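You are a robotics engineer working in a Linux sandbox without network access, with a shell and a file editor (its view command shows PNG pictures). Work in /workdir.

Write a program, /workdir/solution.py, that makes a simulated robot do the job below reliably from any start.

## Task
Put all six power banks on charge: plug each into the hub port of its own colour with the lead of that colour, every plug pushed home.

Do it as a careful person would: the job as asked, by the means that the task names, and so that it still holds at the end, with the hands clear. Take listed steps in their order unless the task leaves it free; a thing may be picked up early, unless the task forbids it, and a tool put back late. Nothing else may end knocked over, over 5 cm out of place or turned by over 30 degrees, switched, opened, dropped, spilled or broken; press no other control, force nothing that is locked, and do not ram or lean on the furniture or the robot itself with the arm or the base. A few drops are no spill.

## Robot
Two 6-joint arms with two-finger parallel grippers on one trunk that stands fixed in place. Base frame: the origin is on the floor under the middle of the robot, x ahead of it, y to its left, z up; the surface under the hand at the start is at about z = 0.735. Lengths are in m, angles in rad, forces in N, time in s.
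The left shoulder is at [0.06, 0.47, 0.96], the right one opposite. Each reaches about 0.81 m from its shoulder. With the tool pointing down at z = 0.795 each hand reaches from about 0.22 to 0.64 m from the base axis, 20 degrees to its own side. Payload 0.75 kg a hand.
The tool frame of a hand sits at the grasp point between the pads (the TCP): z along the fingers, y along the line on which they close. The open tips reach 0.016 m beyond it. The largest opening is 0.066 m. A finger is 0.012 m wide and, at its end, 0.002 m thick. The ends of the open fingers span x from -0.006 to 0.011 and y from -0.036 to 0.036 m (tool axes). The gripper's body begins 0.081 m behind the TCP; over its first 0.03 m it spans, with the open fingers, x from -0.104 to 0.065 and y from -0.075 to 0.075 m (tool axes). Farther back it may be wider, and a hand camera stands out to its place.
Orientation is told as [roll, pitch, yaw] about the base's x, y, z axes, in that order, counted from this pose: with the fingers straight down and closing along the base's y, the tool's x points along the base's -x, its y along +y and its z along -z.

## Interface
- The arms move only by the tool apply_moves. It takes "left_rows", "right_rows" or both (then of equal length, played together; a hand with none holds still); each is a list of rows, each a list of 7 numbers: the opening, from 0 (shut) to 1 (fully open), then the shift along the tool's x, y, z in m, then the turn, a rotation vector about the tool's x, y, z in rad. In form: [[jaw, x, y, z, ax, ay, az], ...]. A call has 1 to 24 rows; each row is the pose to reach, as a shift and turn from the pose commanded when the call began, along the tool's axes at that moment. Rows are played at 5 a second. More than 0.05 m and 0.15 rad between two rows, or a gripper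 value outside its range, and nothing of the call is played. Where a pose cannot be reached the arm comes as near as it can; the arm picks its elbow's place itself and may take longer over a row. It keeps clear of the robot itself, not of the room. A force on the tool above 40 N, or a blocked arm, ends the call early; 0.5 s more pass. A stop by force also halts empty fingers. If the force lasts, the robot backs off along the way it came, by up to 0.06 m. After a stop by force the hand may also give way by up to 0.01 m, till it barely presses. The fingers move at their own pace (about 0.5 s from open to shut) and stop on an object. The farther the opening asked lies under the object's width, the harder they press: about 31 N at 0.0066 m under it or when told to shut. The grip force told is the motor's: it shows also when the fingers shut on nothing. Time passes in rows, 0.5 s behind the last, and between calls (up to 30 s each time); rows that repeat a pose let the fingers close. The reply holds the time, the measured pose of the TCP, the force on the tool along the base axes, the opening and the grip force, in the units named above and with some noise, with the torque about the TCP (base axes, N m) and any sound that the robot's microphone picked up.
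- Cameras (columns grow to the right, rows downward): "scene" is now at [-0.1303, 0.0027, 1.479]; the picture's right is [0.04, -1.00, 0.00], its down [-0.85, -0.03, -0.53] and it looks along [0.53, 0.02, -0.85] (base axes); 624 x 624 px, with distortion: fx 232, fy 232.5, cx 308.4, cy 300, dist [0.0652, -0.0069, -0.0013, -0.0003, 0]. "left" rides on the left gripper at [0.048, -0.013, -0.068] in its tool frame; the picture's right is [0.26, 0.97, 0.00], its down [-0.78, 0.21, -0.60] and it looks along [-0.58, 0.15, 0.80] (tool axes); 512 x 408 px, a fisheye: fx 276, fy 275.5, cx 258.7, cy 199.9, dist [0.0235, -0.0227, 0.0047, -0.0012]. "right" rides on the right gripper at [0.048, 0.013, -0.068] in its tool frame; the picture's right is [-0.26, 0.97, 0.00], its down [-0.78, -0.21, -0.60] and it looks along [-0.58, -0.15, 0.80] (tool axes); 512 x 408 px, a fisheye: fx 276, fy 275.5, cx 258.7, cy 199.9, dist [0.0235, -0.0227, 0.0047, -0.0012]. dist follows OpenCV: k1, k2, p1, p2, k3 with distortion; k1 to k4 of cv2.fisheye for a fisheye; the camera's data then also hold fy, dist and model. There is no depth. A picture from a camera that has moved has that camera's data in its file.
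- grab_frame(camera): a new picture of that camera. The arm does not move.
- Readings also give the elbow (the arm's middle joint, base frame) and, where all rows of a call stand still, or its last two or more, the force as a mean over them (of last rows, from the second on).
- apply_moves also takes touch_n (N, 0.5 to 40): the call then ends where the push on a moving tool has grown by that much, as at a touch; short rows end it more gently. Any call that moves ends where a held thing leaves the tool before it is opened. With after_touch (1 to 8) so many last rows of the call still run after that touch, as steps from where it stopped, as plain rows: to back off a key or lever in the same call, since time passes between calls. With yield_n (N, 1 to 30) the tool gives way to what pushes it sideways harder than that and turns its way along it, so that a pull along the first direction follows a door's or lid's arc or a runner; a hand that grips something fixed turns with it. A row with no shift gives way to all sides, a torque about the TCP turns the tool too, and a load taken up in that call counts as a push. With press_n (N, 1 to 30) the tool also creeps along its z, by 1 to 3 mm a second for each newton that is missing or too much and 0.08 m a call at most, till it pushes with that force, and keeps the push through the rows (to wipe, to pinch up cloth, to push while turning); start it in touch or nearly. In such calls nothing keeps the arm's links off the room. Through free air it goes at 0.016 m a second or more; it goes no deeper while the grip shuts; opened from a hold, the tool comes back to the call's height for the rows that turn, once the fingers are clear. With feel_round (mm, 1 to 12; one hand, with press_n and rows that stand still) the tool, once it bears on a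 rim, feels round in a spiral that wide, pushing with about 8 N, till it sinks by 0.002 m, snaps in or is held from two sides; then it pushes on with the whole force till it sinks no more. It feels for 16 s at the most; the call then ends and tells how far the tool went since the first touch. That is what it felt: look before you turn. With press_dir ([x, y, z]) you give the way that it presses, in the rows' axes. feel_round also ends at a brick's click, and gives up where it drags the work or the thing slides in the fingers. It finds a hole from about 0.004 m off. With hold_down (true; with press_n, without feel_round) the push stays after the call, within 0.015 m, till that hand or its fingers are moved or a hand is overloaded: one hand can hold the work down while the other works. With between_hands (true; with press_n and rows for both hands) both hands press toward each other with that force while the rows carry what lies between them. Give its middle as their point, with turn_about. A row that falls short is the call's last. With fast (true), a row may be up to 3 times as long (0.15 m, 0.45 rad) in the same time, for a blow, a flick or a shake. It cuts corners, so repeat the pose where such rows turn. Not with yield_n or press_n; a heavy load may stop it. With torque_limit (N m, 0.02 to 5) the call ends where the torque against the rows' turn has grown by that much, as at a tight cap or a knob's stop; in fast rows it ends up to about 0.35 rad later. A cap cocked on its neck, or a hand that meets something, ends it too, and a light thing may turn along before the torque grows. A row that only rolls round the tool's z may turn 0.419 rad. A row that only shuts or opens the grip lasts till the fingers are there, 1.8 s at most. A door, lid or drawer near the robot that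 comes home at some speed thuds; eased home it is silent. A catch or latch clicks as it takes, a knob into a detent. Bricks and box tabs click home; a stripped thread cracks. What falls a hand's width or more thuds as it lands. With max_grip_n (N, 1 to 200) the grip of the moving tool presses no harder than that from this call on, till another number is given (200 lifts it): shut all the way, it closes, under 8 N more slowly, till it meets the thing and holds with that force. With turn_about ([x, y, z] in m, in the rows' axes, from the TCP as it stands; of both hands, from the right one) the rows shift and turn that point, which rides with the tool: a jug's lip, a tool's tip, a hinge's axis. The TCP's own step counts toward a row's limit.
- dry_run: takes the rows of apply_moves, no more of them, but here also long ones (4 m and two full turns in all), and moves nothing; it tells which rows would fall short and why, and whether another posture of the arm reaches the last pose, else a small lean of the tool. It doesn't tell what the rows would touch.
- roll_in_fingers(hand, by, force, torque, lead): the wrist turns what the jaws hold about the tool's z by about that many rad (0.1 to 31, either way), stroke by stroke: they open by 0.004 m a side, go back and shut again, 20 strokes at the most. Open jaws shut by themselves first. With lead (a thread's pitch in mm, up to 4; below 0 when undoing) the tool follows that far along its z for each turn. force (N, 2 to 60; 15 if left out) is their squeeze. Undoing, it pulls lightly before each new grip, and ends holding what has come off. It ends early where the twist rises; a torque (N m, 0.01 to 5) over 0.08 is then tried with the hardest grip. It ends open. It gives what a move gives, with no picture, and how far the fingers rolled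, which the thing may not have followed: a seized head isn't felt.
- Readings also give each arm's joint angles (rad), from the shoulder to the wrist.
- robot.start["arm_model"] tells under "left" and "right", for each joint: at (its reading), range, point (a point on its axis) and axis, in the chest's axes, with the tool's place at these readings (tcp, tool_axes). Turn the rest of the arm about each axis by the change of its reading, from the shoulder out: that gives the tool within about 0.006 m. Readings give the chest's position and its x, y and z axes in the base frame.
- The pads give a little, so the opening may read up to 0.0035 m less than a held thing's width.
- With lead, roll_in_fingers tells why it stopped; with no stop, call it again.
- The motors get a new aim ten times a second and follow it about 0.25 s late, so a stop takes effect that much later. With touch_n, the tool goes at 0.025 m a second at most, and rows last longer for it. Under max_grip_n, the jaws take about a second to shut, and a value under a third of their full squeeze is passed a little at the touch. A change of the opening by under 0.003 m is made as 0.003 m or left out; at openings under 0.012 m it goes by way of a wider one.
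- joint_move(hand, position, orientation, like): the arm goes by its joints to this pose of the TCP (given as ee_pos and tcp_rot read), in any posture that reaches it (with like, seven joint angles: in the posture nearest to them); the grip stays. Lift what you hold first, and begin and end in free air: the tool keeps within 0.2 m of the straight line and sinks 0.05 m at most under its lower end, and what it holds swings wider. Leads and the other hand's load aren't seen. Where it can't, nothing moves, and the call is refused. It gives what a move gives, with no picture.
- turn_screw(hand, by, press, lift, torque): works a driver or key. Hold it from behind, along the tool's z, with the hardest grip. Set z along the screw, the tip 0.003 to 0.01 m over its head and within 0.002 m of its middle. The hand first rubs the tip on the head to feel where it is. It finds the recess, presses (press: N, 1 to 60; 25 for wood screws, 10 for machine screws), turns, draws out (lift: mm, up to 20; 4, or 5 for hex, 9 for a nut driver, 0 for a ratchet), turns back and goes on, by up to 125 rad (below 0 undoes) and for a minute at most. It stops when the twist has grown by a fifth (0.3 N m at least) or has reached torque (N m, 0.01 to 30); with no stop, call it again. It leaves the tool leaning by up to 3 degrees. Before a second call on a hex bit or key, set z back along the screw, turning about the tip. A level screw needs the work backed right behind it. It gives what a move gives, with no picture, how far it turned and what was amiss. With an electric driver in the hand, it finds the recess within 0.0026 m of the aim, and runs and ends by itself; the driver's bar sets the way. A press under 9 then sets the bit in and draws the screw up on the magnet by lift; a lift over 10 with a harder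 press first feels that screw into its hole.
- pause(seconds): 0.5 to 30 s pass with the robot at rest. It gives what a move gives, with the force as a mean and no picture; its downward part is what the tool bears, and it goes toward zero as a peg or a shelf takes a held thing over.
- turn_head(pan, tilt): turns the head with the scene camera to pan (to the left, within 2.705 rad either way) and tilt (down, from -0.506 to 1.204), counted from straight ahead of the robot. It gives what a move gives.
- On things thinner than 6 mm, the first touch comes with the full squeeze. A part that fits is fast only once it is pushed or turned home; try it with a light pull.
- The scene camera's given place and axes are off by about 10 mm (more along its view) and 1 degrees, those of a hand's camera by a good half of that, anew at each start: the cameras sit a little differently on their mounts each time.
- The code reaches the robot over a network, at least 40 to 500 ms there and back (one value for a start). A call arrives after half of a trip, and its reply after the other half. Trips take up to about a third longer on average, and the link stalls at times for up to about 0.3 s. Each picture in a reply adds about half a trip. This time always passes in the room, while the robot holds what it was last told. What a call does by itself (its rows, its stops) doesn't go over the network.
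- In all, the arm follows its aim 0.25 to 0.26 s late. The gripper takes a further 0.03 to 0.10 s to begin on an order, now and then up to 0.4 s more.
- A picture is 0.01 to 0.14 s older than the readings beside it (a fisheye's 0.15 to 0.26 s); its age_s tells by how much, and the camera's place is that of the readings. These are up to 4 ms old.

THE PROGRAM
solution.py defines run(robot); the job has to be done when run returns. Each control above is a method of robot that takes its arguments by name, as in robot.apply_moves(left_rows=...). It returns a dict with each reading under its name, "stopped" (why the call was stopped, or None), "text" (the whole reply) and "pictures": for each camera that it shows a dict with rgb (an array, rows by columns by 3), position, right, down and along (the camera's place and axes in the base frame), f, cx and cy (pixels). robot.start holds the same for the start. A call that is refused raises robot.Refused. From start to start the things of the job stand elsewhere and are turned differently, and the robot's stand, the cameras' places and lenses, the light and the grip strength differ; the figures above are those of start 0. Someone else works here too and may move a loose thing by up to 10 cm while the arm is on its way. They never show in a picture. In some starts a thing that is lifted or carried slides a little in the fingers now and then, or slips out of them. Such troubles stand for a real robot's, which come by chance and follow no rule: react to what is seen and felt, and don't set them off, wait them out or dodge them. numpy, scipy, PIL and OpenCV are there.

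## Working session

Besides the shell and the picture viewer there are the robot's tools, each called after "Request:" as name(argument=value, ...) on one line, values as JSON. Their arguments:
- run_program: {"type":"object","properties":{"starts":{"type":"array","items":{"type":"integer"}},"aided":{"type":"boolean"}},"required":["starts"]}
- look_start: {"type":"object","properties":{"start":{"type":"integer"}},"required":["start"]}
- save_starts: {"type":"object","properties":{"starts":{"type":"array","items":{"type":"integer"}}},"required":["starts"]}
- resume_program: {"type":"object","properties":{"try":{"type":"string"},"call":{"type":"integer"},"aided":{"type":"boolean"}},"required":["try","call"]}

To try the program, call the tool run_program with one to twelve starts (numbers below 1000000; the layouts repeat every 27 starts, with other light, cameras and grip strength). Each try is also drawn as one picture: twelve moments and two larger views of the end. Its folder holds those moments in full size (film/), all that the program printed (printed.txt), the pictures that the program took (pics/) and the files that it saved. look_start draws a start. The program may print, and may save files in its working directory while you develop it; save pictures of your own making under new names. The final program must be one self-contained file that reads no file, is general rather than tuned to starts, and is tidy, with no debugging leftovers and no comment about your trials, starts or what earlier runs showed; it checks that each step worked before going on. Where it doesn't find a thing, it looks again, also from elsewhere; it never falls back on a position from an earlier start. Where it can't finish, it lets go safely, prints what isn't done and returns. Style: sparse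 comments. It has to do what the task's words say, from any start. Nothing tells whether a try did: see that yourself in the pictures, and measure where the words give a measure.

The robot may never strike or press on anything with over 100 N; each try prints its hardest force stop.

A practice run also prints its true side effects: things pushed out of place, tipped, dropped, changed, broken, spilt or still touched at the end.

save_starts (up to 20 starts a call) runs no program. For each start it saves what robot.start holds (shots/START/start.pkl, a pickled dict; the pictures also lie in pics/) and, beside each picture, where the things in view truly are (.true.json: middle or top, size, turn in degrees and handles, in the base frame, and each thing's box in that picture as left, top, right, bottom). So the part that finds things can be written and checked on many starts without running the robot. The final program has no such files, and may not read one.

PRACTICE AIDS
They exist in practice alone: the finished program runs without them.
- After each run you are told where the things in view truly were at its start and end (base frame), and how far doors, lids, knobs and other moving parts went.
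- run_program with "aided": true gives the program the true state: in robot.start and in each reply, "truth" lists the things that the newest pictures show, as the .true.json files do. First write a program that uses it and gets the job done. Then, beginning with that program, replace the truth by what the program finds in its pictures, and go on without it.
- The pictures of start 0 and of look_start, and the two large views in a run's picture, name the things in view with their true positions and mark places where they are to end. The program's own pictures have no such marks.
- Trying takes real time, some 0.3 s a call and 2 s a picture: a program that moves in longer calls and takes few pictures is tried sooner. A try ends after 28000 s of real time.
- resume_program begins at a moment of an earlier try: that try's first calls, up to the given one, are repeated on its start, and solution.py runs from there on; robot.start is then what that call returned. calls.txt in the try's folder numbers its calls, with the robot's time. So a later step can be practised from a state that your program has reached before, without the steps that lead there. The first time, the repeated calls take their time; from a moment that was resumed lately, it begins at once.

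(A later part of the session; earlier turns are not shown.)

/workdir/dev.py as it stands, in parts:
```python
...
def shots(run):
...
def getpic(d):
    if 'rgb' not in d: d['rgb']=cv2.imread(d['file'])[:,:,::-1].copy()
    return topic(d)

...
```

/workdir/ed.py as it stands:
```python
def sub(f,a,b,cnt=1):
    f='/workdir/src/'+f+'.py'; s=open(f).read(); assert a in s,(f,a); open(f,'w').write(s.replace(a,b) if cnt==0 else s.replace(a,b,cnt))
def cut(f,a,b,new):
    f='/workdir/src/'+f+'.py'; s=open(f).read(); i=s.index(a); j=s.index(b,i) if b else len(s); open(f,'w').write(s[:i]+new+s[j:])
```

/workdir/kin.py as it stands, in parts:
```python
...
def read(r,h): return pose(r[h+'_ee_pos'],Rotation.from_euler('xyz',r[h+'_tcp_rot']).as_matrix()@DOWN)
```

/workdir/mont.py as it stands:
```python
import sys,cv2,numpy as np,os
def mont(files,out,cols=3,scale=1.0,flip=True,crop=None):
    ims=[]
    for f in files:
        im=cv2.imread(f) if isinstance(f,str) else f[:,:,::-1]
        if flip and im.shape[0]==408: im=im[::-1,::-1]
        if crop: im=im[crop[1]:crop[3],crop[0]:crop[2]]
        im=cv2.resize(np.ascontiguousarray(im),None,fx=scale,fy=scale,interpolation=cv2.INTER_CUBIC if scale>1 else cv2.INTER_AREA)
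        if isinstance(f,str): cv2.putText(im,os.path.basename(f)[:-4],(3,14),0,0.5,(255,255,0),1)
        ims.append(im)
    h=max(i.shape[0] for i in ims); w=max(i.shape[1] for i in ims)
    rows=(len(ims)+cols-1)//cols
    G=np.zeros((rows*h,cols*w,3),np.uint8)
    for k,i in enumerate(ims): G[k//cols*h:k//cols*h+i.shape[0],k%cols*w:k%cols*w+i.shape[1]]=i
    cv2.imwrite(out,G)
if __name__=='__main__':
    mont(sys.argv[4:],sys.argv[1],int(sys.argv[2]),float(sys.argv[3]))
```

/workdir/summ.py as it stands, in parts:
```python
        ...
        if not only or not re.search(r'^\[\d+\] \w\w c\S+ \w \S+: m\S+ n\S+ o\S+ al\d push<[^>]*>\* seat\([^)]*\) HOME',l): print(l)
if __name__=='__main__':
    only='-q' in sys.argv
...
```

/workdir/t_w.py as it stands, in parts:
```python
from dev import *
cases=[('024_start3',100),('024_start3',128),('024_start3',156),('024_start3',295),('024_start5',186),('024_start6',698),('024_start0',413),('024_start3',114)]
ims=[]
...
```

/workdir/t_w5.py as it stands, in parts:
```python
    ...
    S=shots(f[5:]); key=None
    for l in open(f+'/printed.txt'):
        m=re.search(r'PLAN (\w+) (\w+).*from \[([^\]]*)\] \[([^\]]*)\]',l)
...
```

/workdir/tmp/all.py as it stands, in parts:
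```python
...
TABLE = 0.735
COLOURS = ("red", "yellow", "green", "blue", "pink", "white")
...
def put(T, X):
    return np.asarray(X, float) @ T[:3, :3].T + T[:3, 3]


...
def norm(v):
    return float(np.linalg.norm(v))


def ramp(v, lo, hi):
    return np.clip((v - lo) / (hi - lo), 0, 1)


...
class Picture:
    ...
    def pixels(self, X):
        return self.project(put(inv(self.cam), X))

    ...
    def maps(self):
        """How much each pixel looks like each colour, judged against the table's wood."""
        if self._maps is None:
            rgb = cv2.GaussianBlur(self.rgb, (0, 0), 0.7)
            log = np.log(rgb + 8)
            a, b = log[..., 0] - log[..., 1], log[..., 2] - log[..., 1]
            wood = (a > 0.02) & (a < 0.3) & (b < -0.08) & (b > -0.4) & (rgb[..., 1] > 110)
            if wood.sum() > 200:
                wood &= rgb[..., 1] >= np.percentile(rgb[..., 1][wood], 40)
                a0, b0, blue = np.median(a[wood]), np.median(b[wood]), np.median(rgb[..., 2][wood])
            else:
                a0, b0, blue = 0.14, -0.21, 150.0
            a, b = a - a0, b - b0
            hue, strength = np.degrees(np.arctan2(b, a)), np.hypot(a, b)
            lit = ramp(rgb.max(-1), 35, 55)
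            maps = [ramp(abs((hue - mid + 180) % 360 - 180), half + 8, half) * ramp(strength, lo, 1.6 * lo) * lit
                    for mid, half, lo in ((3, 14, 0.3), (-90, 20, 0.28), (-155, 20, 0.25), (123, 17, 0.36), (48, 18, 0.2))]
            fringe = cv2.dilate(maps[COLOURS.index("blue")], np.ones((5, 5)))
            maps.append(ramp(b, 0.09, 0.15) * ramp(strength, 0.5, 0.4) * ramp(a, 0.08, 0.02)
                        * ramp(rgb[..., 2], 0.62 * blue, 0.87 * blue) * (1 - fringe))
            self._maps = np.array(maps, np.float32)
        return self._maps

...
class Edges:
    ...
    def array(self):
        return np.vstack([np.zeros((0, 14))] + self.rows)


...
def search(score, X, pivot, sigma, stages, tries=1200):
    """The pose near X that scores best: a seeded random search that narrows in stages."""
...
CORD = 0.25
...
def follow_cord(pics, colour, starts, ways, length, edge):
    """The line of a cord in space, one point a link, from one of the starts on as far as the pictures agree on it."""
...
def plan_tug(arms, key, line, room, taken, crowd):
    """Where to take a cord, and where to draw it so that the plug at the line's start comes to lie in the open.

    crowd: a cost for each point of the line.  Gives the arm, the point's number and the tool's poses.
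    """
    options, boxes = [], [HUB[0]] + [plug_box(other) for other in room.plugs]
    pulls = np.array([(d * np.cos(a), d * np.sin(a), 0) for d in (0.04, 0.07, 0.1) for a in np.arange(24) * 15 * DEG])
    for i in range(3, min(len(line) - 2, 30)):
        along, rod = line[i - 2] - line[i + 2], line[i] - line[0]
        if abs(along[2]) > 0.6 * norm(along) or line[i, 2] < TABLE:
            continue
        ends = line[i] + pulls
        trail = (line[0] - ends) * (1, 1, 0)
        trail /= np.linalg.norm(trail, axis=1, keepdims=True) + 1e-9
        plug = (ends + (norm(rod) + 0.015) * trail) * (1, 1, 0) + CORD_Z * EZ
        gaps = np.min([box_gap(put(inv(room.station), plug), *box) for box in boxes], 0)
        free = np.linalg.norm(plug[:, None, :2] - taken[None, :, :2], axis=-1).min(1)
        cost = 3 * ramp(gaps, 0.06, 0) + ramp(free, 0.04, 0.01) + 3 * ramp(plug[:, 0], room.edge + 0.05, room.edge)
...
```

View /workdir/tmp/a.png

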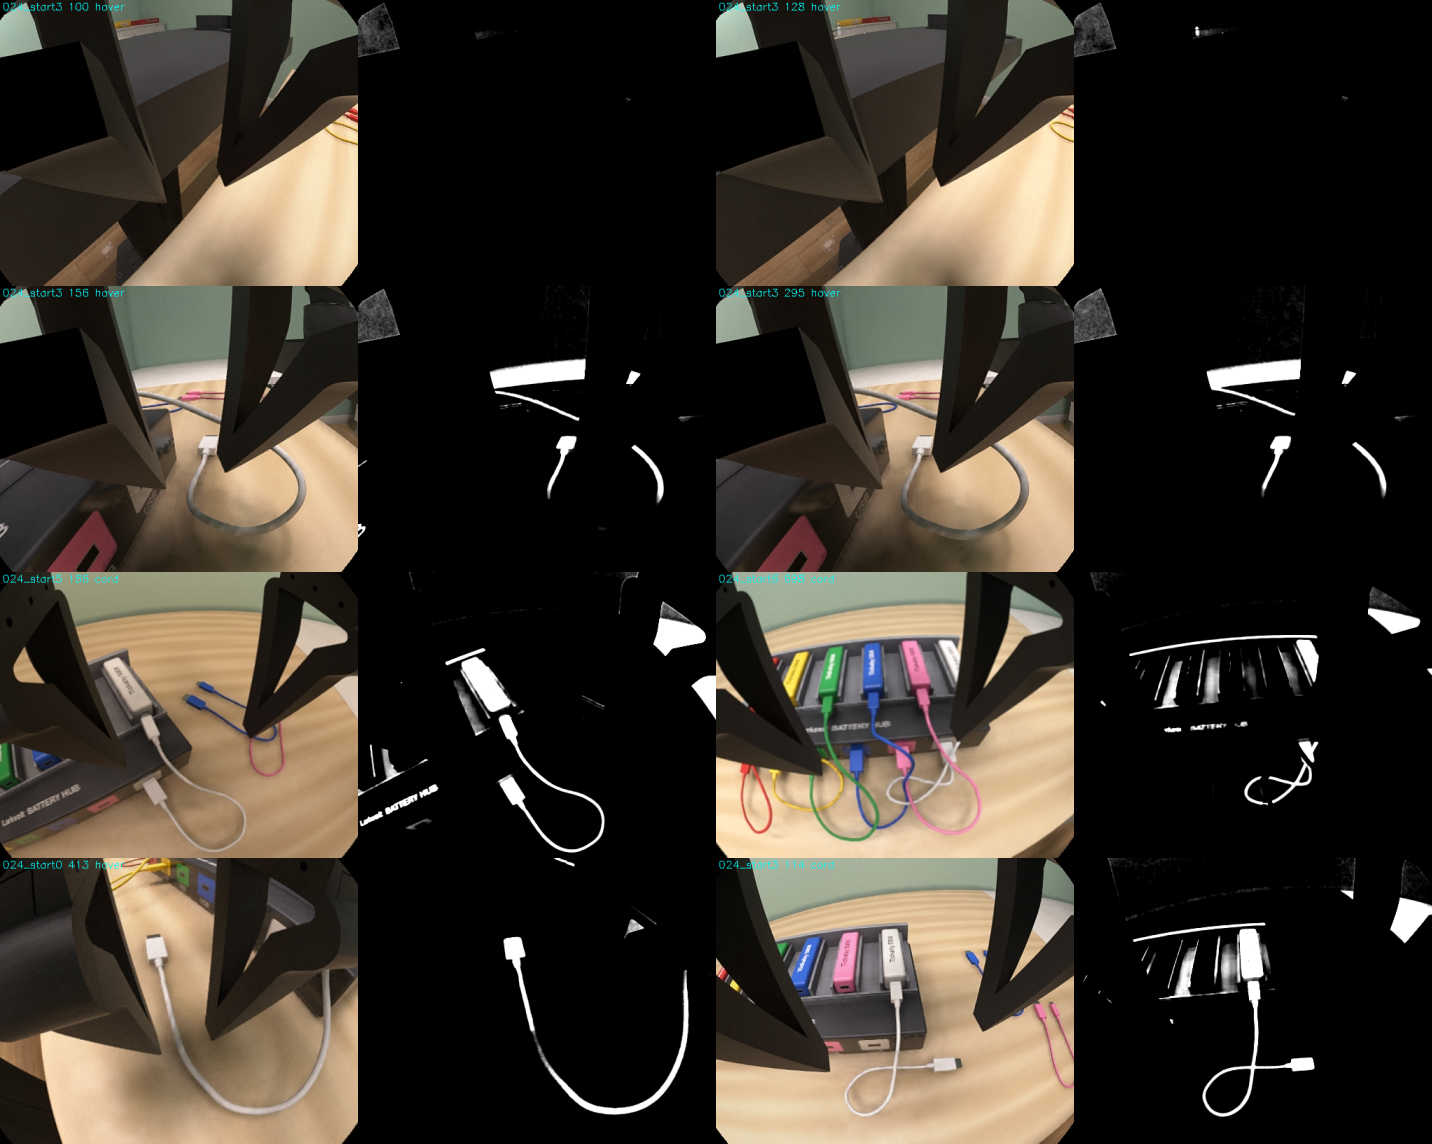

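```bash
cd /workdir; python3 - <<'E'
from ed import *
sub('f_plan',"if abs(along[2]) > 0.6 * norm(along) or line[i, 2] < TABLE:","if abs(along[2]) > 0.6 * norm(along) or line[i, 2] < TABLE or np.isinf(crowd[i]):")
sub('a_base','''            fringe = cv2''','''            table = ((abs(a) < 0.1) & (b < 0.06) & (b > -0.15) & (rgb[..., 2] > 0.3 * blue)).astype(np.float32)
            shade = (cv2.blur(table * rgb[..., 2], (41, 41)) + 0.1 * blue) / (cv2.blur(table, (41, 41)) + 0.1)
            fringe = cv2''')
sub('a_base',"ramp(rgb[..., 2], 0.62 * blue, 0.87 * blue)","ramp(rgb[..., 2] / np.minimum(shade, blue), 0.62, 0.87)")
E
cat > t_cord3.py <<'E'
from dev import *
import re,time
def cases(runs):
    for f in runs:
        S=shots(f); L=open(glob.glob('runs/'+f+'*')[0]+'/printed.txt').read().split('\n')
        for i,l in enumerate(L):
            m=re.search(r'\[(\d+)\]  cord (from mate)? (\d+) (.*)',l)
            if m:
                n=int(m[1]); ns=[k for k in S if k<=n and S[k]['tag']=='cord'][-4:]
                col=next(c for c in range(6) if COLOURS[c] in L[i+1])
                yield f,S,ns,col,bool(m[2]),np.array(eval(m[4])),int(m[3])
if __name__=='__main__':
    ims=[]; want={('024_start3',98),('024_start3',114),('024_start3',154),('024_start5',190),('024_start6',704),('024_start0',381),('024_start0',399),('024_start0',411)}
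    for f,S,ns,col,fm,old,cnt in cases(['024_start0','024_start3','024_start5','024_start6']):
        if (f,ns[-1]) not in want: continue
        pics=[getpic(S[n]) for n in ns]; St=S[ns[-1]]['S']; start=put(St,old[0])
        way=put(St,old[1])-start if len(old)>1 else -St[:3,0]; way=way/norm(way)
        if fm: way=-St[:3,0]
        t=time.time(); line=follow_cord(pics,col,[start],[way],CORD if fm else CORD/2,0.22)
        print(f,ns,fm,cnt,'->',len(line),'%.1fs'%(time.time()-t),[round(norm((S[n]['cam']-S[n]['tool']@S[n]['mount'])[:3,3])*1e3) for n in ns])
        for n,p in zip(ns,pics):
            im=S[n]['rgb'].copy()
            for q in p.pixels(line): cv2.circle(im,tuple(np.rint(q).astype(int)),1,(255,0,0),-1)
            c=np.rint(p.pixels(line[len(line)//2])).astype(int); M=np.array([[1,0,100-c[0]],[0,1,100-c[1]]],float)
            ims.append(np.ascontiguousarray(cv2.warpAffine(im,M,(200,200))[::-1,::-1]))
    mont(ims,'tmp/a.png',8,1,flip=False)
E
python3 t_cord3.py
```

```text
024_start0 [375, 377, 379, 381] True 51 -> 51 0.6s [6, 0, 0, 4]
024_start0 [392, 394, 397, 399] False 1 -> 1 0.4s [12, 9, 0, 1]
024_start0 [405, 407, 409, 411] True 51 -> 51 0.6s [4, 3, 0, 3]
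024_start3 [92, 94, 96, 98] True 20 -> 19 0.6s [0, 7, 0, 6]
024_start3 [108, 110, 112, 114] False 13 -> 14 0.4s [7, 7, 0, 6]
024_start3 [148, 150, 152, 154] True 51 -> 51 0.6s [6, 6, 0, 6]
024_start5 [184, 186, 188, 190] True 1 -> 51 0.6s [3, 2, 3, 2]
024_start6 [698, 700, 702, 704] True 1 -> 12 0.6s [10, 9, 0, 10]
```

View /workdir/tmp/a.png

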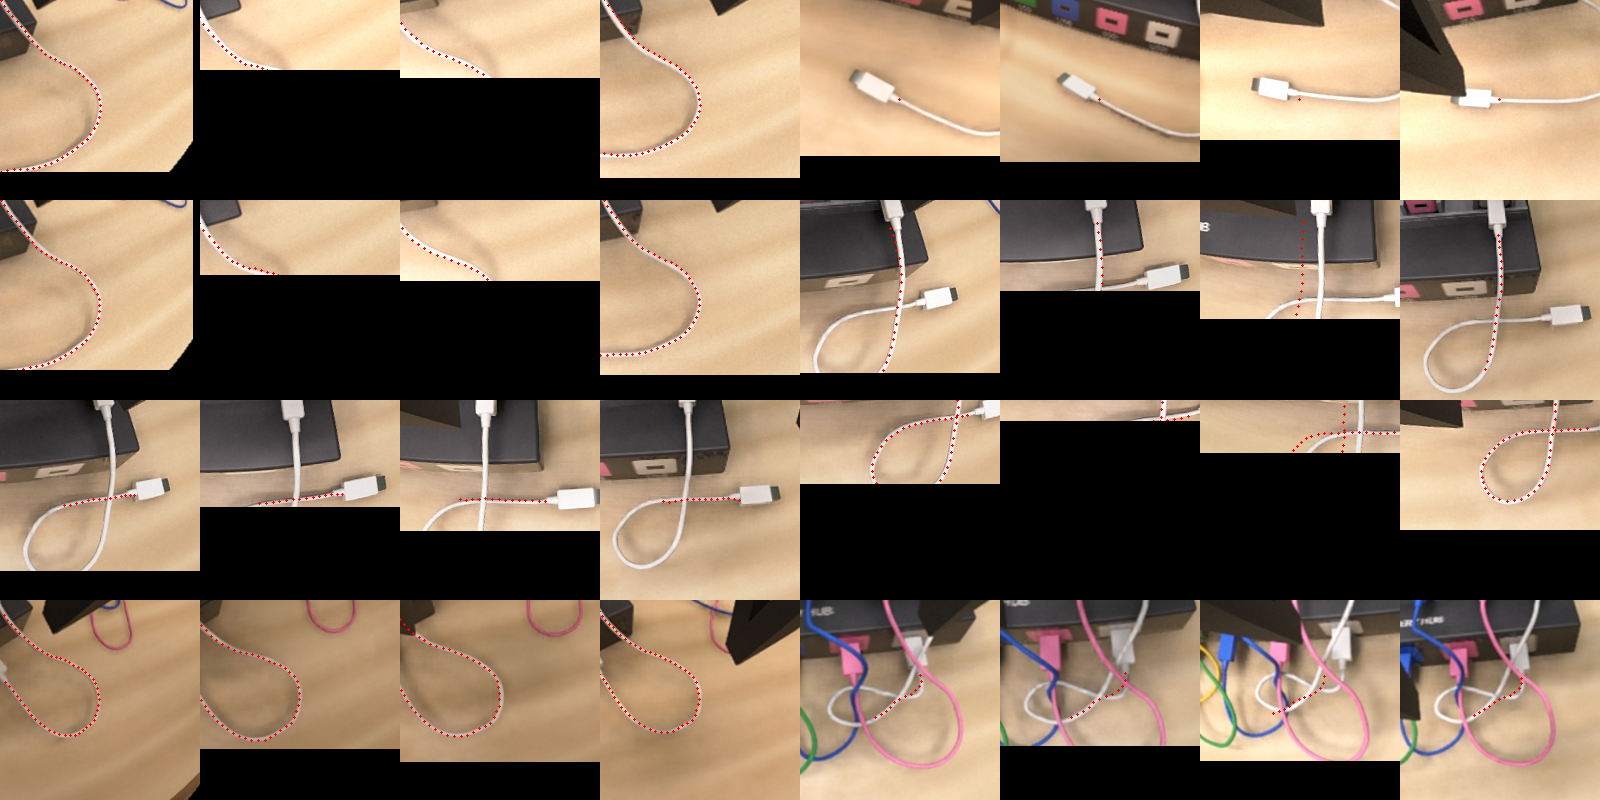

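```bash
cd /workdir; wc -l src/*.py; cat src/g_job.py
```

```text
  177 src/a_base.py
  137 src/b_fit.py
   64 src/b_hand.py
   88 src/c_station.py
  121 src/c_tplug.py
   51 src/c_ucord.py
  195 src/d_arm.py
   40 src/e_room.py
  190 src/f_plan.py
  692 src/g_job.py
    8 src/h_run.py
 1763 total


# ---------------------------------------------------------------- the job

KEYS = [(colour, kind) for colour in range(6) for kind in (WIDE, NARROW)]
FORCES = (1.5, 4, 7, 9.5, 12, 14, 16, 18, 20, 22)
BRACE = 20
SLIPS = [(0, 0, 0), (0.004, 0, 0), (-0.004, 0, 0), (0, 0.003, 0), (0, -0.003, 0), (0, -0.006, 0), (0, 0, 0.2), (0, 0, -0.2), (0, 0, 0.45), (0, 0, -0.45)]
Sighting = namedtuple("Sighting", "pose rank crowd")


def plug_outline(pic, X, kind, pad=0.0, grow=0):
    half = BODY[kind] / 2 + pad
    return pic.outline(put(X, corners((-BODY[kind][0] - BOOT[0] - pad, -half[1], -half[2]), (BLADE[kind][0] + pad, half[1], half[2]))), grow)


def crowding(pic, key, X, back):
    """How much of the room that the fingers need is taken by cords or plugs."""
    colour, kind = key
    x, half = -back * BODY[kind][0], BODY[kind][1] / 2
    beside = lattice((x - 0.009, half + 0.001, -0.002), (x + 0.009, half + 0.011, -0.002), 0.001)
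    uv = pic.pixels(put(X, np.r_[beside, beside * (1, -1, 1)]))
    shown = pic.sees(uv) & ~pic.lookup(plug_outline(pic, X, kind, grow=2), uv)
    return float((pic.lookup(pic.maps, uv).max(0)[shown] > 0.5).sum() / max(shown.sum(), 100))


def level_hold(hold, kind):
    """The pads centre a plug and set it square; only its place between them and its pitch are free."""
    back = pose(-0.7 * BODY[kind][0] * EX)
    T = hold @ back
    ahead = T[:3, 0] * (1, 0, 1) / norm(T[[0, 2], 0])
    side = np.sign(T[1, 1]) * EY
    return pose(T[:3, 3] * (1, 0, 1), np.c_[ahead, side, np.cross(ahead, side)]) @ inv(back)


class Job:
    def __init__(self, robot):
        self.robot, self.arms = robot, [Arm(robot, "left"), Arm(robot, "right")]
        self.station, self.edge, self.bank_shift, self.gripped = None, 0.28, np.zeros(6), None
        self.seen, self.fresh, self.guess, self.hint, self.last = {}, set(), {}, {}, None
        self.offered, self.home, self.unsure = set(), set(), True
        self.tries, self.snags, self.fails, self.pushes, self.tugs = (Counter() for _ in range(5))

    def room(self, but=None):
        return Room(self.station, (self.home | self.offered) - {but}, self.edge)

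    # ------------------------------------------------------------ getting about

    def rest_pose(self, arm):
        return upright((0.36, 0.5 * arm.side, 1.05))

    def travel(self, arm, goal, width, but=None):
        for other in self.arms:
            if other is not arm and norm(gap(other.tool, self.rest_pose(other))[:3]) > 0.05:
                self.go(other, self.rest_pose(other), FULL)
        self.go(arm, goal, width, but)

    def go(self, arm, goal, width, but=None):
        way = free_way(arm, goal, max(width, arm.width), self.room(but))
        if way is None:
            raise Snag("found no way for the hand")
        if arm.tool[2, 3] < TABLE + 0.11 and len(way) > 1:
            arm.move(way.pop(0), rest=0)
        arm.move(*way, jaw=width, step=0.04)

    def recover(self):
        """Lets go of what is held, low over the table if it can, and brings the hands clear."""
        for arm in self.arms:
            for step in (self.let_go, self.rise):
                try:
                    step(arm)
                except (Snag, self.robot.Refused):
                    pass

    def let_go(self, arm):
        if arm.jaw > 0:
            return
        try:
            over = put(inv(self.station), put(arm.tool, TIP * EZ))
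            if arm.width > 0.005 and (over[0] < -0.035 or abs(over[1]) > 0.22):
                arm.move(moved(arm.tool, min(0, 0.012 - over[2]) * EZ), step=0.01)
        finally:
            arm.open_to(arm.width + 0.01)

    def rise(self, arm):
        if arm.tool[2, 3] < TABLE + 0.14:
            arm.move(arm.tool @ pose(-0.03 * EZ))
            arm.move(eased(arm, arm.tool, 0.15))
        if arm.adrift:
            arm.swing(self.rest_pose(arm))

    # ------------------------------------------------------------ setting up

    def calibrate(self, arm):
        """Finds where the hand's camera sits, from pictures of the fingers."""
        for x, y, tilt in ((0.40, 0.40, 0), (0.40, 0.52, 0.2), (0.46, 0.46, 0.6)):
            arm.move(upright((x, y * arm.side, 0.96), 0, tilt))
            shots = []
            for width in (0.036, FULL):
                arm.open_to(width)
                shots.append((arm.look(), arm.width))
            fit = fit_mount(shots, inv(arm.read) @ shots[-1][0].told)
            log('mount', arm.hand, show(inv(fit.pose)), '%.2f' % fit.share)  #D
            if fit.share > 0.8:
                arm.mount = inv(fit.pose)
                return arm.move(self.rest_pose(arm))
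        raise Snag("could not find the fingers in their camera's picture")

    def fit_station(self, pic, S, pivot, sigma, rough):
        start = station_search(pic, S, pivot, sigma)[0] if rough else None
        views = [(pic, pic.cam, lambda M: station_edges(M, self.bank_shift, self.home))]
        return Fit(views, S, pivot, sigma, (8, 5, 3, 2, 1.5), start=start, groups=15, grow=0.4, slack=[(1 + k, EY, 0.0008) for k in range(6)])

    def find_station(self):
        """Finds the hub and the table's edge, and squares each arm's readings with the hub."""
        for arm in self.arms:
            if self.station is not None:
                self.go(arm, self.rest_pose(arm), FULL)
        scene = Picture(self.robot.grab_frame(camera="scene")["pictures"]["scene"])
        score, rough = station_from_afar(scene)
        if score < 0.4:
            raise Snag("did not find the hub")
        self.station, views = rough, []
        for arm in self.arms:
            for x, y, z in ((-0.03, 0.15, 0.13), (-0.06, 0.17, 0.16), (-0.05, 0.12, 0.14)):
                self.travel(arm, eased(arm, upright(put(rough, (x, y * arm.side, z)), heading(rough), 0.5), 0), FULL)
                pic = shot(arm, 'station')
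                self.hide_plugs(pic, rough, self.room().plugs, 0.004)
                fit = self.fit_station(pic, rough, pose(pic.cam[:3, 3]), np.r_[0.025, 0.025, 0.015, 0.06, 0.06, 0.07], True)
                log('station', arm.hand, '%.2f %d' % (fit.share, fit.count), show(fit.pose), fit.slack * 1e3)  #D
                if fit.share > 0.75 - 0.01 * len(self.home) and fit.count > 70 - 2 * len(self.home):
                    break
            else:
                raise Snag("could not make out the hub's ports")
            self.bank_shift += fit.slack
            views.append((arm.read, inv(fit.pose) @ arm.tool))
        read, local = (np.array([view[k][:2, 3] for view in views]) for k in (0, 1))
        yaw = wrap(np.arctan2(*(read[0] - read[1])[::-1]) - np.arctan2(*(local[0] - local[1])[::-1]))
        self.station = flat(*(read.mean(0) - rot(yaw * EZ)[:2, :2] @ local.mean(0)), TABLE, yaw)
        for arm, (read, local) in zip(self.arms, views):
            T = self.station @ local
            arm.skew, arm.shift = T[:3, :3] @ read[:3, :3].T, T[:3, 3] - read[:3, 3]
        xs = np.arange(0.15, rough[0, 3] - 0.06, 0.003)
        light = np.median(scene.from_above(scene.rgb.mean(-1), xs, rough[1, 3] + np.linspace(-0.25, 0.25, 50), TABLE)[0], 1)
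        dark = np.flatnonzero(light < 0.72 * light[-5:].mean())
        self.edge = (xs[dark[-1]] if len(dark) else xs[0]) + self.station[0, 3] - rough[0, 3]
        self.unsure = False
        log('S', show(self.station), 'edge %.3f' % self.edge, [(a.shift * 1e3, rotvec(a.skew) / DEG) for a in self.arms])  #D

    # ------------------------------------------------------------ finding plugs

    def hide_plugs(self, pic, S, keys, pad):
        for key in keys:
            pic.hidden |= plug_outline(pic, S @ port(key), key[1], pad)

    def hide_hub(self, pic):
        for box in HUB:
            pic.hidden |= pic.outline(put(self.station, corners(np.maximum(box[0], (-1, -1, 0.004)), box[1])))
        self.hide_plugs(pic, self.station, self.room().plugs, 0.004)

    def anchor(self, pic):
        """Corrects a picture's camera pose by the hub, where enough of the hub is in view."""
        hidden = pic.hidden.copy()
        self.hide_plugs(pic, self.station, self.room().plugs, 0.002)
        if pic.sees(pic.pixels(put(self.station, PORT_EDGES[:, :3]))).sum() > 40:
            fit = self.fit_station(pic, self.station, pose(pic.cam[:3, 3]), np.repeat((0.007, 0.03), 3), True)
            if fit.share > 0.7 and fit.count > 50:
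                near = min(KEYS, key=lambda key: norm((self.station @ port(key) - pic.cam)[:2, 3]))
                self.follow_hub(fit.pose, near, (0.012, 0.022), (0, 0.9))
                pic.cam = self.station @ inv(fit.pose) @ pic.cam
                SHOTS[-1]['cam'] = pic.cam  #D
        pic.hidden = hidden

    def view(self, spot, height, tag):
        """A picture of a place on the table, from above."""
        options = [(arm, upright((spot[0] - height * np.tan(tilt) + shift, spot[1], TABLE + height), 0, tilt))
                   for tilt, shift in ((0, 0), (-0.25, 0.02), (0.25, -0.01), (0.5, -0.02)) for arm in self.arms]
        costs = [max(arm.strain([T])[0], 0.6) + 0.01 * k + 0.05 * (arm.tool[2, 3] > 1) + (clearance([T], FULL, self.room())[0] < 0.015)
                 for k, (arm, T) in enumerate(options)]
        arm, T = options[np.argmin(costs)]
        self.travel(arm, eased(arm, T, 0), FULL)
        pic = shot(arm, tag)
        self.anchor(pic)
        return pic

    def glance(self, spot, height, colours):
        """Looks at a place and notes the loose plugs of these colours."""
        pic = self.view(spot, height, 'glance')
        self.hide_hub(pic)
        for colour in colours:
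            kinds = [kind for kind in (WIDE, NARROW) if (colour, kind) not in self.room().plugs]
            for at in thick_spots(pic, colour, np.add(spot[:2], (0.04, 0)), 0.2) if kinds else ():
                (score, X), kind = max(((plug_guess(pic, colour, kind, at), kind) for kind in kinds), key=lambda guess: guess[0][0])
                key, rank = (colour, kind), score - norm(X[:3, 3] - pic.cam[:3, 3])
                log('   saw', name(key), '%.2f' % score, X[:2, 3] * 1e3, '%.0f' % (heading(X) / DEG))  #D
                self.hint[colour] = max(self.hint.get(colour, (-1,)), (rank, *at))
                if score > 0.55 and (key not in self.fresh or rank > self.seen[key].rank):
                    self.seen[key] = Sighting(X, rank, min(crowding(pic, key, X, back) for back in (0.45, 0.7)))
                    self.guess[key] = X[:2, 3]
                    self.fresh.add(key)

    def viewpoints(self):
        y, near = self.station[1, 3], max(self.edge + 0.08, 0.31)
        side = [(near, 0.2), (near, 0.42), (near + 0.14, 0.45), (near + 0.28, 0.46), (near + 0.28, 0.3), (near + 0.14, 0.28)]
        return [np.array([x, y + sign * dy]) for sign in (1, -1) for x, dy in side] + [np.array([near, y])]

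    def clear_view(self, key):
        return key in self.fresh and self.seen[key].rank > 0.5

    def survey(self):
        for spot in self.viewpoints():
            colours = {key[0] for key in KEYS if key not in self.home and not self.clear_view(key)}
            own = {colour for colour in colours if (colour < 3) == (spot[1] > self.station[1, 3])}
            if own:
                self.glance(spot, 0.17, own)

    def locate(self, keys):
        """Looks for a lead's loose plugs where the first of them should be, and then all over the table."""
        key = keys[0]
        self.fresh -= set(keys)
        self.hint.pop(key[0], None)
        guess = self.guess.get(key, put(self.station, (0, 0.3 if key[0] < 3 else -0.3, 0))[:2])
        spots = sorted(self.viewpoints(), key=lambda spot: norm(spot - guess))
        if len(keys) == 1:
            spots = [spot for spot in spots if norm(spot - (self.station @ port(mate(key)))[:2, 3]) < CORD + 0.05]
        for k, spot in enumerate([guess] + spots):
            self.glance(spot, 0.17 if k else 0.14, {key[0]})
            if self.clear_view(key) or (k >= 2 and self.fresh & set(keys)):
                break
        for key in set(keys) - self.fresh:
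            self.seen.pop(key, None)

    # ------------------------------------------------------------ choosing the next step

    def loose(self, colour):
        """A lead's plugs that aren't home, the one to begin with first: the inner one, if the fingers have room at it."""
        def cost(key):
            if key not in self.seen:
                return 1
            here, there = (put(inv(self.station) @ self.seen.get(k, self.seen[key]).pose, -0.02 * EX) for k in (key, mate(key)))
            outer = (here[1] - there[1]) * (1 if colour < 3 else -1) > 0
            return 0.12 * outer - 0.2 * (key == self.last) + self.trouble(key)
        return sorted((key for key in KEYS if key[0] == colour and key not in self.home), key=cost)

    def trouble(self, key):
        blocked = not any(grips(self.arms, key, self.seen[key].pose, self.room()))
        return 0.3 * blocked + 0.3 * ramp(self.seen[key].crowd, 0.02, 0.15) + 0.1 * self.fails[key]

    def next_lead(self):
        """A lead that is begun is finished first; then comes the lead nearest to the hub's front."""
        def cost(colour):
            keys = self.loose(colour)
            later = 1.5 * (self.snags[colour] // 4 + self.tries[colour] // 10)
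            if len(keys) == 1 or keys[0] == self.last:
                return later - 0.5
            if keys[0] not in self.seen:
                return later + 0.8
            x, y, _ = np.mean([put(inv(self.station) @ self.seen[key].pose, -0.02 * EX) for key in keys if key in self.seen], 0)
            return later + np.hypot(x + 0.1, y) + self.trouble(keys[0])
        return min((colour for colour in range(6) if self.loose(colour) and self.tries[colour] < 25), key=cost, default=None)

    def taken(self, key):
        """Points on the table where other leads lie."""
        points, plugs = [np.full((1, 3), 9.0)], self.room().plugs
        for other in KEYS:
            if other in plugs and mate(other) in plugs:
                points.append(put(self.station @ port(other), lattice((-0.13 - port(other)[0, 3], -0.01, 0), (0, 0.01, 0), 0.015)))
            elif other in self.seen and other not in plugs and other != key:
                points.append(put(self.seen[other].pose, np.outer(np.arange(0.01, -0.14 if other[0] != key[0] else -0.04, -0.01), EX)))
        return np.vstack(points)

    def plan(self, key):
        X = self.seen[key].pose
        direct = plan_direct(self.arms, key, X, self.room())
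        if direct and direct.cost < 1.2:
            return direct
        relay = plan_relay(self.arms, key, X, self.room(), self.taken(key))
        return relay if relay and (not direct or relay.cost + 0.3 < direct.cost) else direct

    # ------------------------------------------------------------ taking and carrying
< truncated lines 294-420 >
...----------------------------------------------------------- plugging in

    def fit_hold(self, pic, arm, key, hold):
        """The plug's pose between the pads; where it doesn't fit well, a wider search shows whether it has slid."""
        X, last, hidden = arm.tool @ self.gripped, arm.tool @ hold, pic.hidden
        pic.hidden = finger_shadow(pic, arm.mount, arm.width, 0, (np.sign(arm.mount[1, 3]),))
        fit = kept = fit_plug(pic, key, X, (0.0012, 0.0003, 0.0012, 0.01, 0.05, 0.01), [last])
        if kept.share < 0.72:
            pivot = last @ pose(-0.7 * BODY[key[1]][0] * EX)
            starts = [pivot @ twist((x, 0, z, 0, pitch, 0)) @ inv(pivot) @ last for x, z, pitch in SLIPS]
            slid = fit_plug(pic, key, X, (0.004, 0.0003, 0.003, 0.01, 0.2, 0.01), starts)
            if slid.merit > kept.merit + 6:
                fit, self.gripped = slid, level_hold(inv(arm.tool) @ slid.pose, key[1])
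        pic.hidden = hidden
        self.holdinfo = 'p %d %.2f%s' % (fit.count, fit.share, ' SLID(%.2f)' % kept.share * (fit is not kept))  #D
        return inv(arm.tool) @ fit.pose if fit.share > 0.45 else hold

    def fit_port(self, pic, key, S, rough):
        """The station's pose and the port's."""
        self.hide_plugs(pic, S, self.room(key).plugs, 0.002)
        sigma, fits = np.repeat((0.008, 0.015) if rough else (0.003, 0.006), 3), []
        for spread, searched in ((1, False), (1, True), (2.5, True)):
            fits.append(self.fit_station(pic, S, S @ port(key), spread * sigma, searched))
            fit = max(fits, key=lambda fit: fit.merit)
            if fit.share > 0.7 and (searched or not rough):
                break
        self.portinfo = 's %d %.2f' % (fit.count, fit.share)  #D
        if fit.share < 0.5 or fit.count < np.interp(fit.share, (0.6, 0.9), (24, 14 if rough else 8)):
            self.unsure = True
            log(self.portinfo)  #D
            raise Snag("could not make out the port")
        return fit.pose, fit.pose @ port(key) @ pose((self.bank_shift + fit.slack)[key[0]] * (key[1] == NARROW) * EY)

    def fit_seated(self, pic, key):
        """The fit of a plug in its port, and its pose in the port's axes."""
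        hidden = pic.hidden.copy()
        self.hide_plugs(pic, self.station, [key], 0.003)
        S, P = self.fit_port(pic, key, self.station, True)
        self.follow_hub(S, key)
        others = cv2.erode((np.delete(pic.maps, [key[0], WHITE], 0).max(0) > 0.5).astype(np.uint8), np.ones((3, 3)))
        pic.hidden = hidden | (cv2.dilate(others, np.ones((7, 7))) > 0)
        fit = fit_plug(pic, key, P, (0.005, 0.0005, 0.0005, 0.02, 0.04, 0.03), [P @ pose(-t * EX) for t in (0, 0.003, 0.006)], True)
        if fit.share < 0.75:
            starts = [P @ twist((-0.004, 0, 0, 0, pitch, yaw)) for pitch in (-0.25, -0.1, 0.1) for yaw in (-0.24, -0.12, 0, 0.12, 0.24)]
            askew = fit_plug(pic, key, P, (0.005, 0.001, 0.001, 0.05, 0.12, 0.15), starts, True)
            fit = askew if askew.merit > fit.merit + 8 else fit
        log('  seat', self.portinfo, 'p %d %.2f' % (fit.count, fit.share), show(inv(P) @ fit.pose))  #D
        return fit, inv(P) @ fit.pose

    def follow_hub(self, S, key, offs=(0.005, 0.015), shares=(0.25, 0.85)):
        """Shifts the station's pose toward a new sight of it; small differences are mostly the arm's own error."""
        old, new = self.station @ port(key), S @ port(key)
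        T = between(old, new, np.interp(norm(gap(old, new)[:2]), offs, shares))
        self.station = flat(*T[:2, 3], TABLE + port(key)[2, 3], heading(T)) @ inv(port(key))

    def sight(self, arm, key, hold, S, tag, rough=False):
        """The plug's pose in the hand, the station's pose and the port's, all from one picture."""
        self.check_grip(arm, key)
        pic = shot(arm, tag, 1)
        hold = self.fit_hold(pic, arm, key, hold)
        pic.hidden |= plug_outline(pic, arm.tool @ hold, key[1], grow=1)
        S, P = self.fit_port(pic, key, S, rough)
        log('  %-5s' % tag, self.holdinfo, self.portinfo, 'hold', hold[:3, 3] * 1e3, '%.1f' % (np.arctan2(hold[2, 0], -hold[0, 0]) / DEG), 'tip', show(inv(P) @ arm.tool @ hold @ pose(BLADE[key[1]][0] * EX)))  #D
        return hold, S, P

    def stroke(self, arm, aim, axis):
        """Backs off and comes up to a commanded pose in one even move, so that the joints' friction repeats."""
        back = moved(aim, -STAND_OFF * axis)
        arm.play(steps(arm.aim, back, 0.01, 0.05) + [back] + steps(back, aim, 0.004, 1) + [aim])

    def line_up(self, arm, key, hold, S, P, offset):
        """Brings the tip of the blade into the mouth of the port."""
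        tip = pose(BLADE[key[1]][0] * EX)
        wanted = lambda depth: P @ pose(np.r_[depth, offset]) @ inv(hold @ tip)
        arm.move(wanted(-0.006), step=0.004)
        for k in range(9):
            hold, S, P = self.sight(arm, key, hold, S, 'al%d' % k)
            miss = untwist(inv(P @ pose(np.r_[0, offset])) @ arm.tool @ hold @ tip)
            if abs(miss[1:3]).max() < 0.0007 + 0.0001 * k and miss[0] > -0.0015 and norm(miss[3:]) < 0.05:
                return hold, S, P
            change = gap(arm.tool, wanted(0.0005 if k else -0.0005)) * (0.7 if k else 1)
            self.stroke(arm, pose(arm.aim[:3, 3] + change[:3], rot(change[3:]) @ arm.aim[:3, :3]), P[:3, 0])
        raise Snag(f"could not line up the {name(key)}")

    def push(self, arm, key, P, depth):
        """Pushes straight in, harder while nothing gives; tells whether the plug snapped home."""
        axis, start, lag, snaps = P[:3, 0], arm.read, arm.lag, arm.snaps
        stage, gone = 0, 0.0
        while stage < len(FORCES) and arm.snaps == snaps and depth + gone < BLADE[key[1]][0] + 0.006:
            if FORCES[stage] > 10 and depth + gone < 0.002:
                break
            arm.lean(moved(start, (gone + 0.0005) * axis), FORCES[stage] * axis, lag)
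            shift = put(arm.read, 0.013 * EZ) - put(start, 0.013 * EZ)
            log('   push %.1f' % FORCES[stage], shift @ P[:3, :3] * 1e3, 'F', arm.force @ P[:3, :3], *txt(arm))  #D
            stage += shift @ axis - gone < 0.0012
            gone = shift @ axis
        arm.lean(moved(start, gone * axis), -axis, lag)
        self.pushes[key] += stage == len(FORCES)
        return arm.snaps > snaps

    def press_home(self, arm, key, hold, S, P):
        """Pushes till the plug snaps in, three times at most; tells whether the blade may be in the port."""
        tip, snaps = pose(BLADE[key[1]][0] * EX), arm.snaps
        depth = (inv(P) @ arm.tool @ hold @ tip)[0, 3]
        try:
            for _ in range(3):
                if self.push(arm, key, P, depth):
                    break
                hold, S, P = self.sight(arm, key, hold, S, 'end', True)
                miss = untwist(inv(P) @ arm.tool @ hold @ tip)
                if miss[0] < 0.0011 or abs(miss[1:3]).max() > 0.003:
                    return False
                if norm(miss[3:]) > 0.06:
                    self.straighten(arm, key, hold, P)
                depth = max(miss[0], 0.002)
        except Snag as trouble:
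            print(trouble)
        self.pushes[key] += 2 * (arm.snaps > snaps)
        return True

    def straighten(self, arm, key, hold, P):
        """Sets a plug that stands in its port square with it."""
        out = (inv(P) @ arm.tool @ hold)[0, 3]
        arm.move(P @ pose(out * EX) @ inv(hold), step=0.004)

    @contextmanager
    def braced(self, worker, key):
        """Holds the hub down with the other hand where a push toward one of its ends would slide it round."""
        arm = self.arms[worker is self.arms[0]]
        spot = plan_brace(arm, key, self.station) if abs(port(key)[1, 3]) > 0.05 else None
        if spot is None:
            yield
            return
        self.go(arm, moved(spot, 0.04 * EZ), 0.04)
        pic = shot(arm, 'brace')
        self.anchor(pic)
        spot = moved(spot, gap(spot, arm.tool @ arm.mount @ inv(pic.cam) @ spot)[:3])
        arm.move(moved(spot, 0.015 * EZ), moved(spot, 0.004 * EZ), jaw=0, step=0.008)
        lag = arm.lag
        try:
            arm.lean(arm.as_read(spot), -BRACE * EZ, lag)
            log('  brace', arm.hand, show(inv(self.station) @ spot @ pose(TIP * EZ)), gap(spot, arm.tool)[:3] * 1e3, arm.force)  #D
            yield
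        finally:
            arm.lean(arm.read, np.zeros(3), lag)
            arm.move(moved(arm.tool, 0.04 * EZ), step=0.015)

    def dock(self, arm, key, hold):
        """Puts a held plug into its port and lets go; if it won't enter, it is laid down in front of the hub."""
        S = self.station
        self.pushes[key] = 0
        try:
            hold, S, P = self.sight(arm, key, hold, S, 'entry', True)
            self.offered.add(key)
            arm.move(stand_off(key, S) @ inv(hold), step=0.012)
            with self.braced(arm, key):
                hold, S, P = self.sight(arm, key, hold, S, 'down', True)
                for offset in ((0, 0), (0, 0), (0, 0.0012), (0, -0.0012)):
                    hold, S, P = self.line_up(arm, key, hold, S, P, np.array(offset))
                    if self.press_home(arm, key, hold, S, P):
                        return self.release(arm)
                    arm.move(stand_off(key, S) @ inv(hold), step=0.004)
            raise Snag(f"the {name(key)} did not go in")
        except Snag:
            if arm.jaw == 0 and arm.width > 0.005:
                X = S @ flat(-0.06, port(key)[1, 3], BODY[key[1]][2] / 2, 0)
                arm.move(stand_off(key, S) @ inv(hold), moved(X, port(key)[2, 3] * EZ) @ inv(hold), step=0.008)
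                self.lay_down(arm, key, hold, X)
            raise

    def redock(self, key, X):
        """Takes a plug that stands part of the way in its port, and pushes it home."""
        log('AGAIN', name(key))  #D
        plan = self.port_plan(key)
        arm, hold = plan.arm, self.pick(key, plan, X, False)
        try:
            with self.braced(arm, key):
                hold, S, P = self.sight(arm, key, hold, self.station, 'again', True)
                self.straighten(arm, key, hold, P)
                self.press_home(arm, key, *self.sight(arm, key, hold, S, 'again'))
        finally:
            self.release(arm)
        self.inspect(key, arm)

    def port_plan(self, key):
        options = [(dock_effort(arm, key, usual_hold(key[1], tilt), self.room(key)) + (tilt - 0.45) ** 2, arm, tilt) for arm in self.arms for tilt in TILTS]
        cost, arm, tilt = min(options, key=lambda option: option[0])
        return Plan(cost, arm, tilt, False, None, True)

    def inspect(self, key, arm=None):
        """Looks at a port and notes whether its plug is home; tells the plug's pose if it is only part of the way in."""
        plan, X, pushed = self.port_plan(key), None, self.pushes[key] >= 2
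        for view in ([None] if arm else []) + [(0.075 - 0.03 * key[1], 0), (0.04, 0.012), (0.04, -0.012), (0.02, 0)]:
            if view:
                arm, at = plan.arm, self.station @ port(key) @ pose(view[1] * EY)
                self.travel(arm, moved(grip_pose(at, key[1], plan.tilt), view[0] * EZ), 0.04, key)
            else:
                arm.open_to(0.04)
            fit, off = self.fit_seated(shot(arm, 'seat'), key)
            if fit.share > 0.55 and fit.count > 12:
                if pushed and off[0, 3] > -0.002 and norm(rotvec(off)) < 0.09:
                    self.home.add(key)
                    self.offered.discard(key)
                    return None
                X, pushed = fit.pose, pushed and X is None
                if not pushed:
                    break
        self.home.discard(key)
        (self.offered.discard if X is None else self.offered.add)(key)
        self.guess[key] = put(self.station, (-0.05, port(key)[1, 3], 0))[:2]
        self.pushes[key] = min(self.pushes[key], 1)
        return X

    # ------------------------------------------------------------ the whole

    def bring(self, key, plan):
        """Takes a plug from the table to its port, or to a place on the way."""
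        log('PLAN', name(key), 'cost %.2f' % plan.cost, plan.arm.hand, plan.tilt, plan.turned, 'dock' if plan.docks else show(inv(self.station) @ plan.goal), 'from', show(inv(self.station) @ self.seen[key].pose))  #D
        self.last = key
        self.fails[key] += 1
        hold = self.pick(key, plan, self.seen[key].pose)
        self.carry(key, plan, hold)
        self.fails[key] = 0
        if plan.docks:
            self.dock(plan.arm, key, hold)
            self.inspect(key, plan.arm)
        else:
            self.lay_down(plan.arm, key, hold, plan.goal)

    def step(self, colour):
        """Brings a lead a step nearer to being plugged in."""
        if self.unsure:
            self.find_station()
        for key in ((colour, WIDE), (colour, NARROW)):
            doubt = self.fails[mate(key)] if key in self.home else key in self.pushes and key not in self.seen
            X = self.inspect(key) if doubt or key in self.offered else None
            if X is not None:
                self.last = key
                return self.redock(key, X)
        if self.loose(colour):
            self.locate(self.loose(colour))
            keys = self.loose(colour)
            for key in keys:
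                plan = self.plan(key) if key in self.fresh and self.fails[key] % 3 < 2 else None
                if plan:
                    return self.bring(key, plan)
            self.last = keys[self.tries[colour] % len(keys)]
            self.fails[self.last] += 1
            self.tug(self.last)

    def attempt(self, action, *args):
        try:
            action(*args)
            return True
        except (Snag, self.robot.Refused) as trouble:
            print(f"{trouble}; trying again")
            self.recover()
            return False

    def set_up(self):
        for arm in self.arms:
            arm.move(self.rest_pose(arm))
        for arm in self.arms:
            if arm.mount is None:
                self.calibrate(arm)
        self.find_station()
        self.survey()

    def work(self):
        if not any(self.attempt(self.set_up) for _ in range(3)):
            return
        while self.next_lead() is not None:
            while (colour := self.next_lead()) is not None:
                self.tries[colour] += 1
                done = self.attempt(self.step, colour)
                self.snags[colour] = 0 if done else self.snags[colour] + 1
                if done: log('HOME' if self.last in self.home else 'STEP', name(self.last), CALLS[0])  #D
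                if sum(self.tries.values()) > len(self.home) + LIMIT[0]: return  #D
            for key in sorted(self.home):
                any(self.attempt(self.inspect, key) for _ in range(2))
            log('CHECKED', len(self.home), CALLS[0])  #D

    def finish(self):
        self.recover()
        for arm in self.arms:
            self.attempt(self.go, arm, self.rest_pose(arm), FULL)
```

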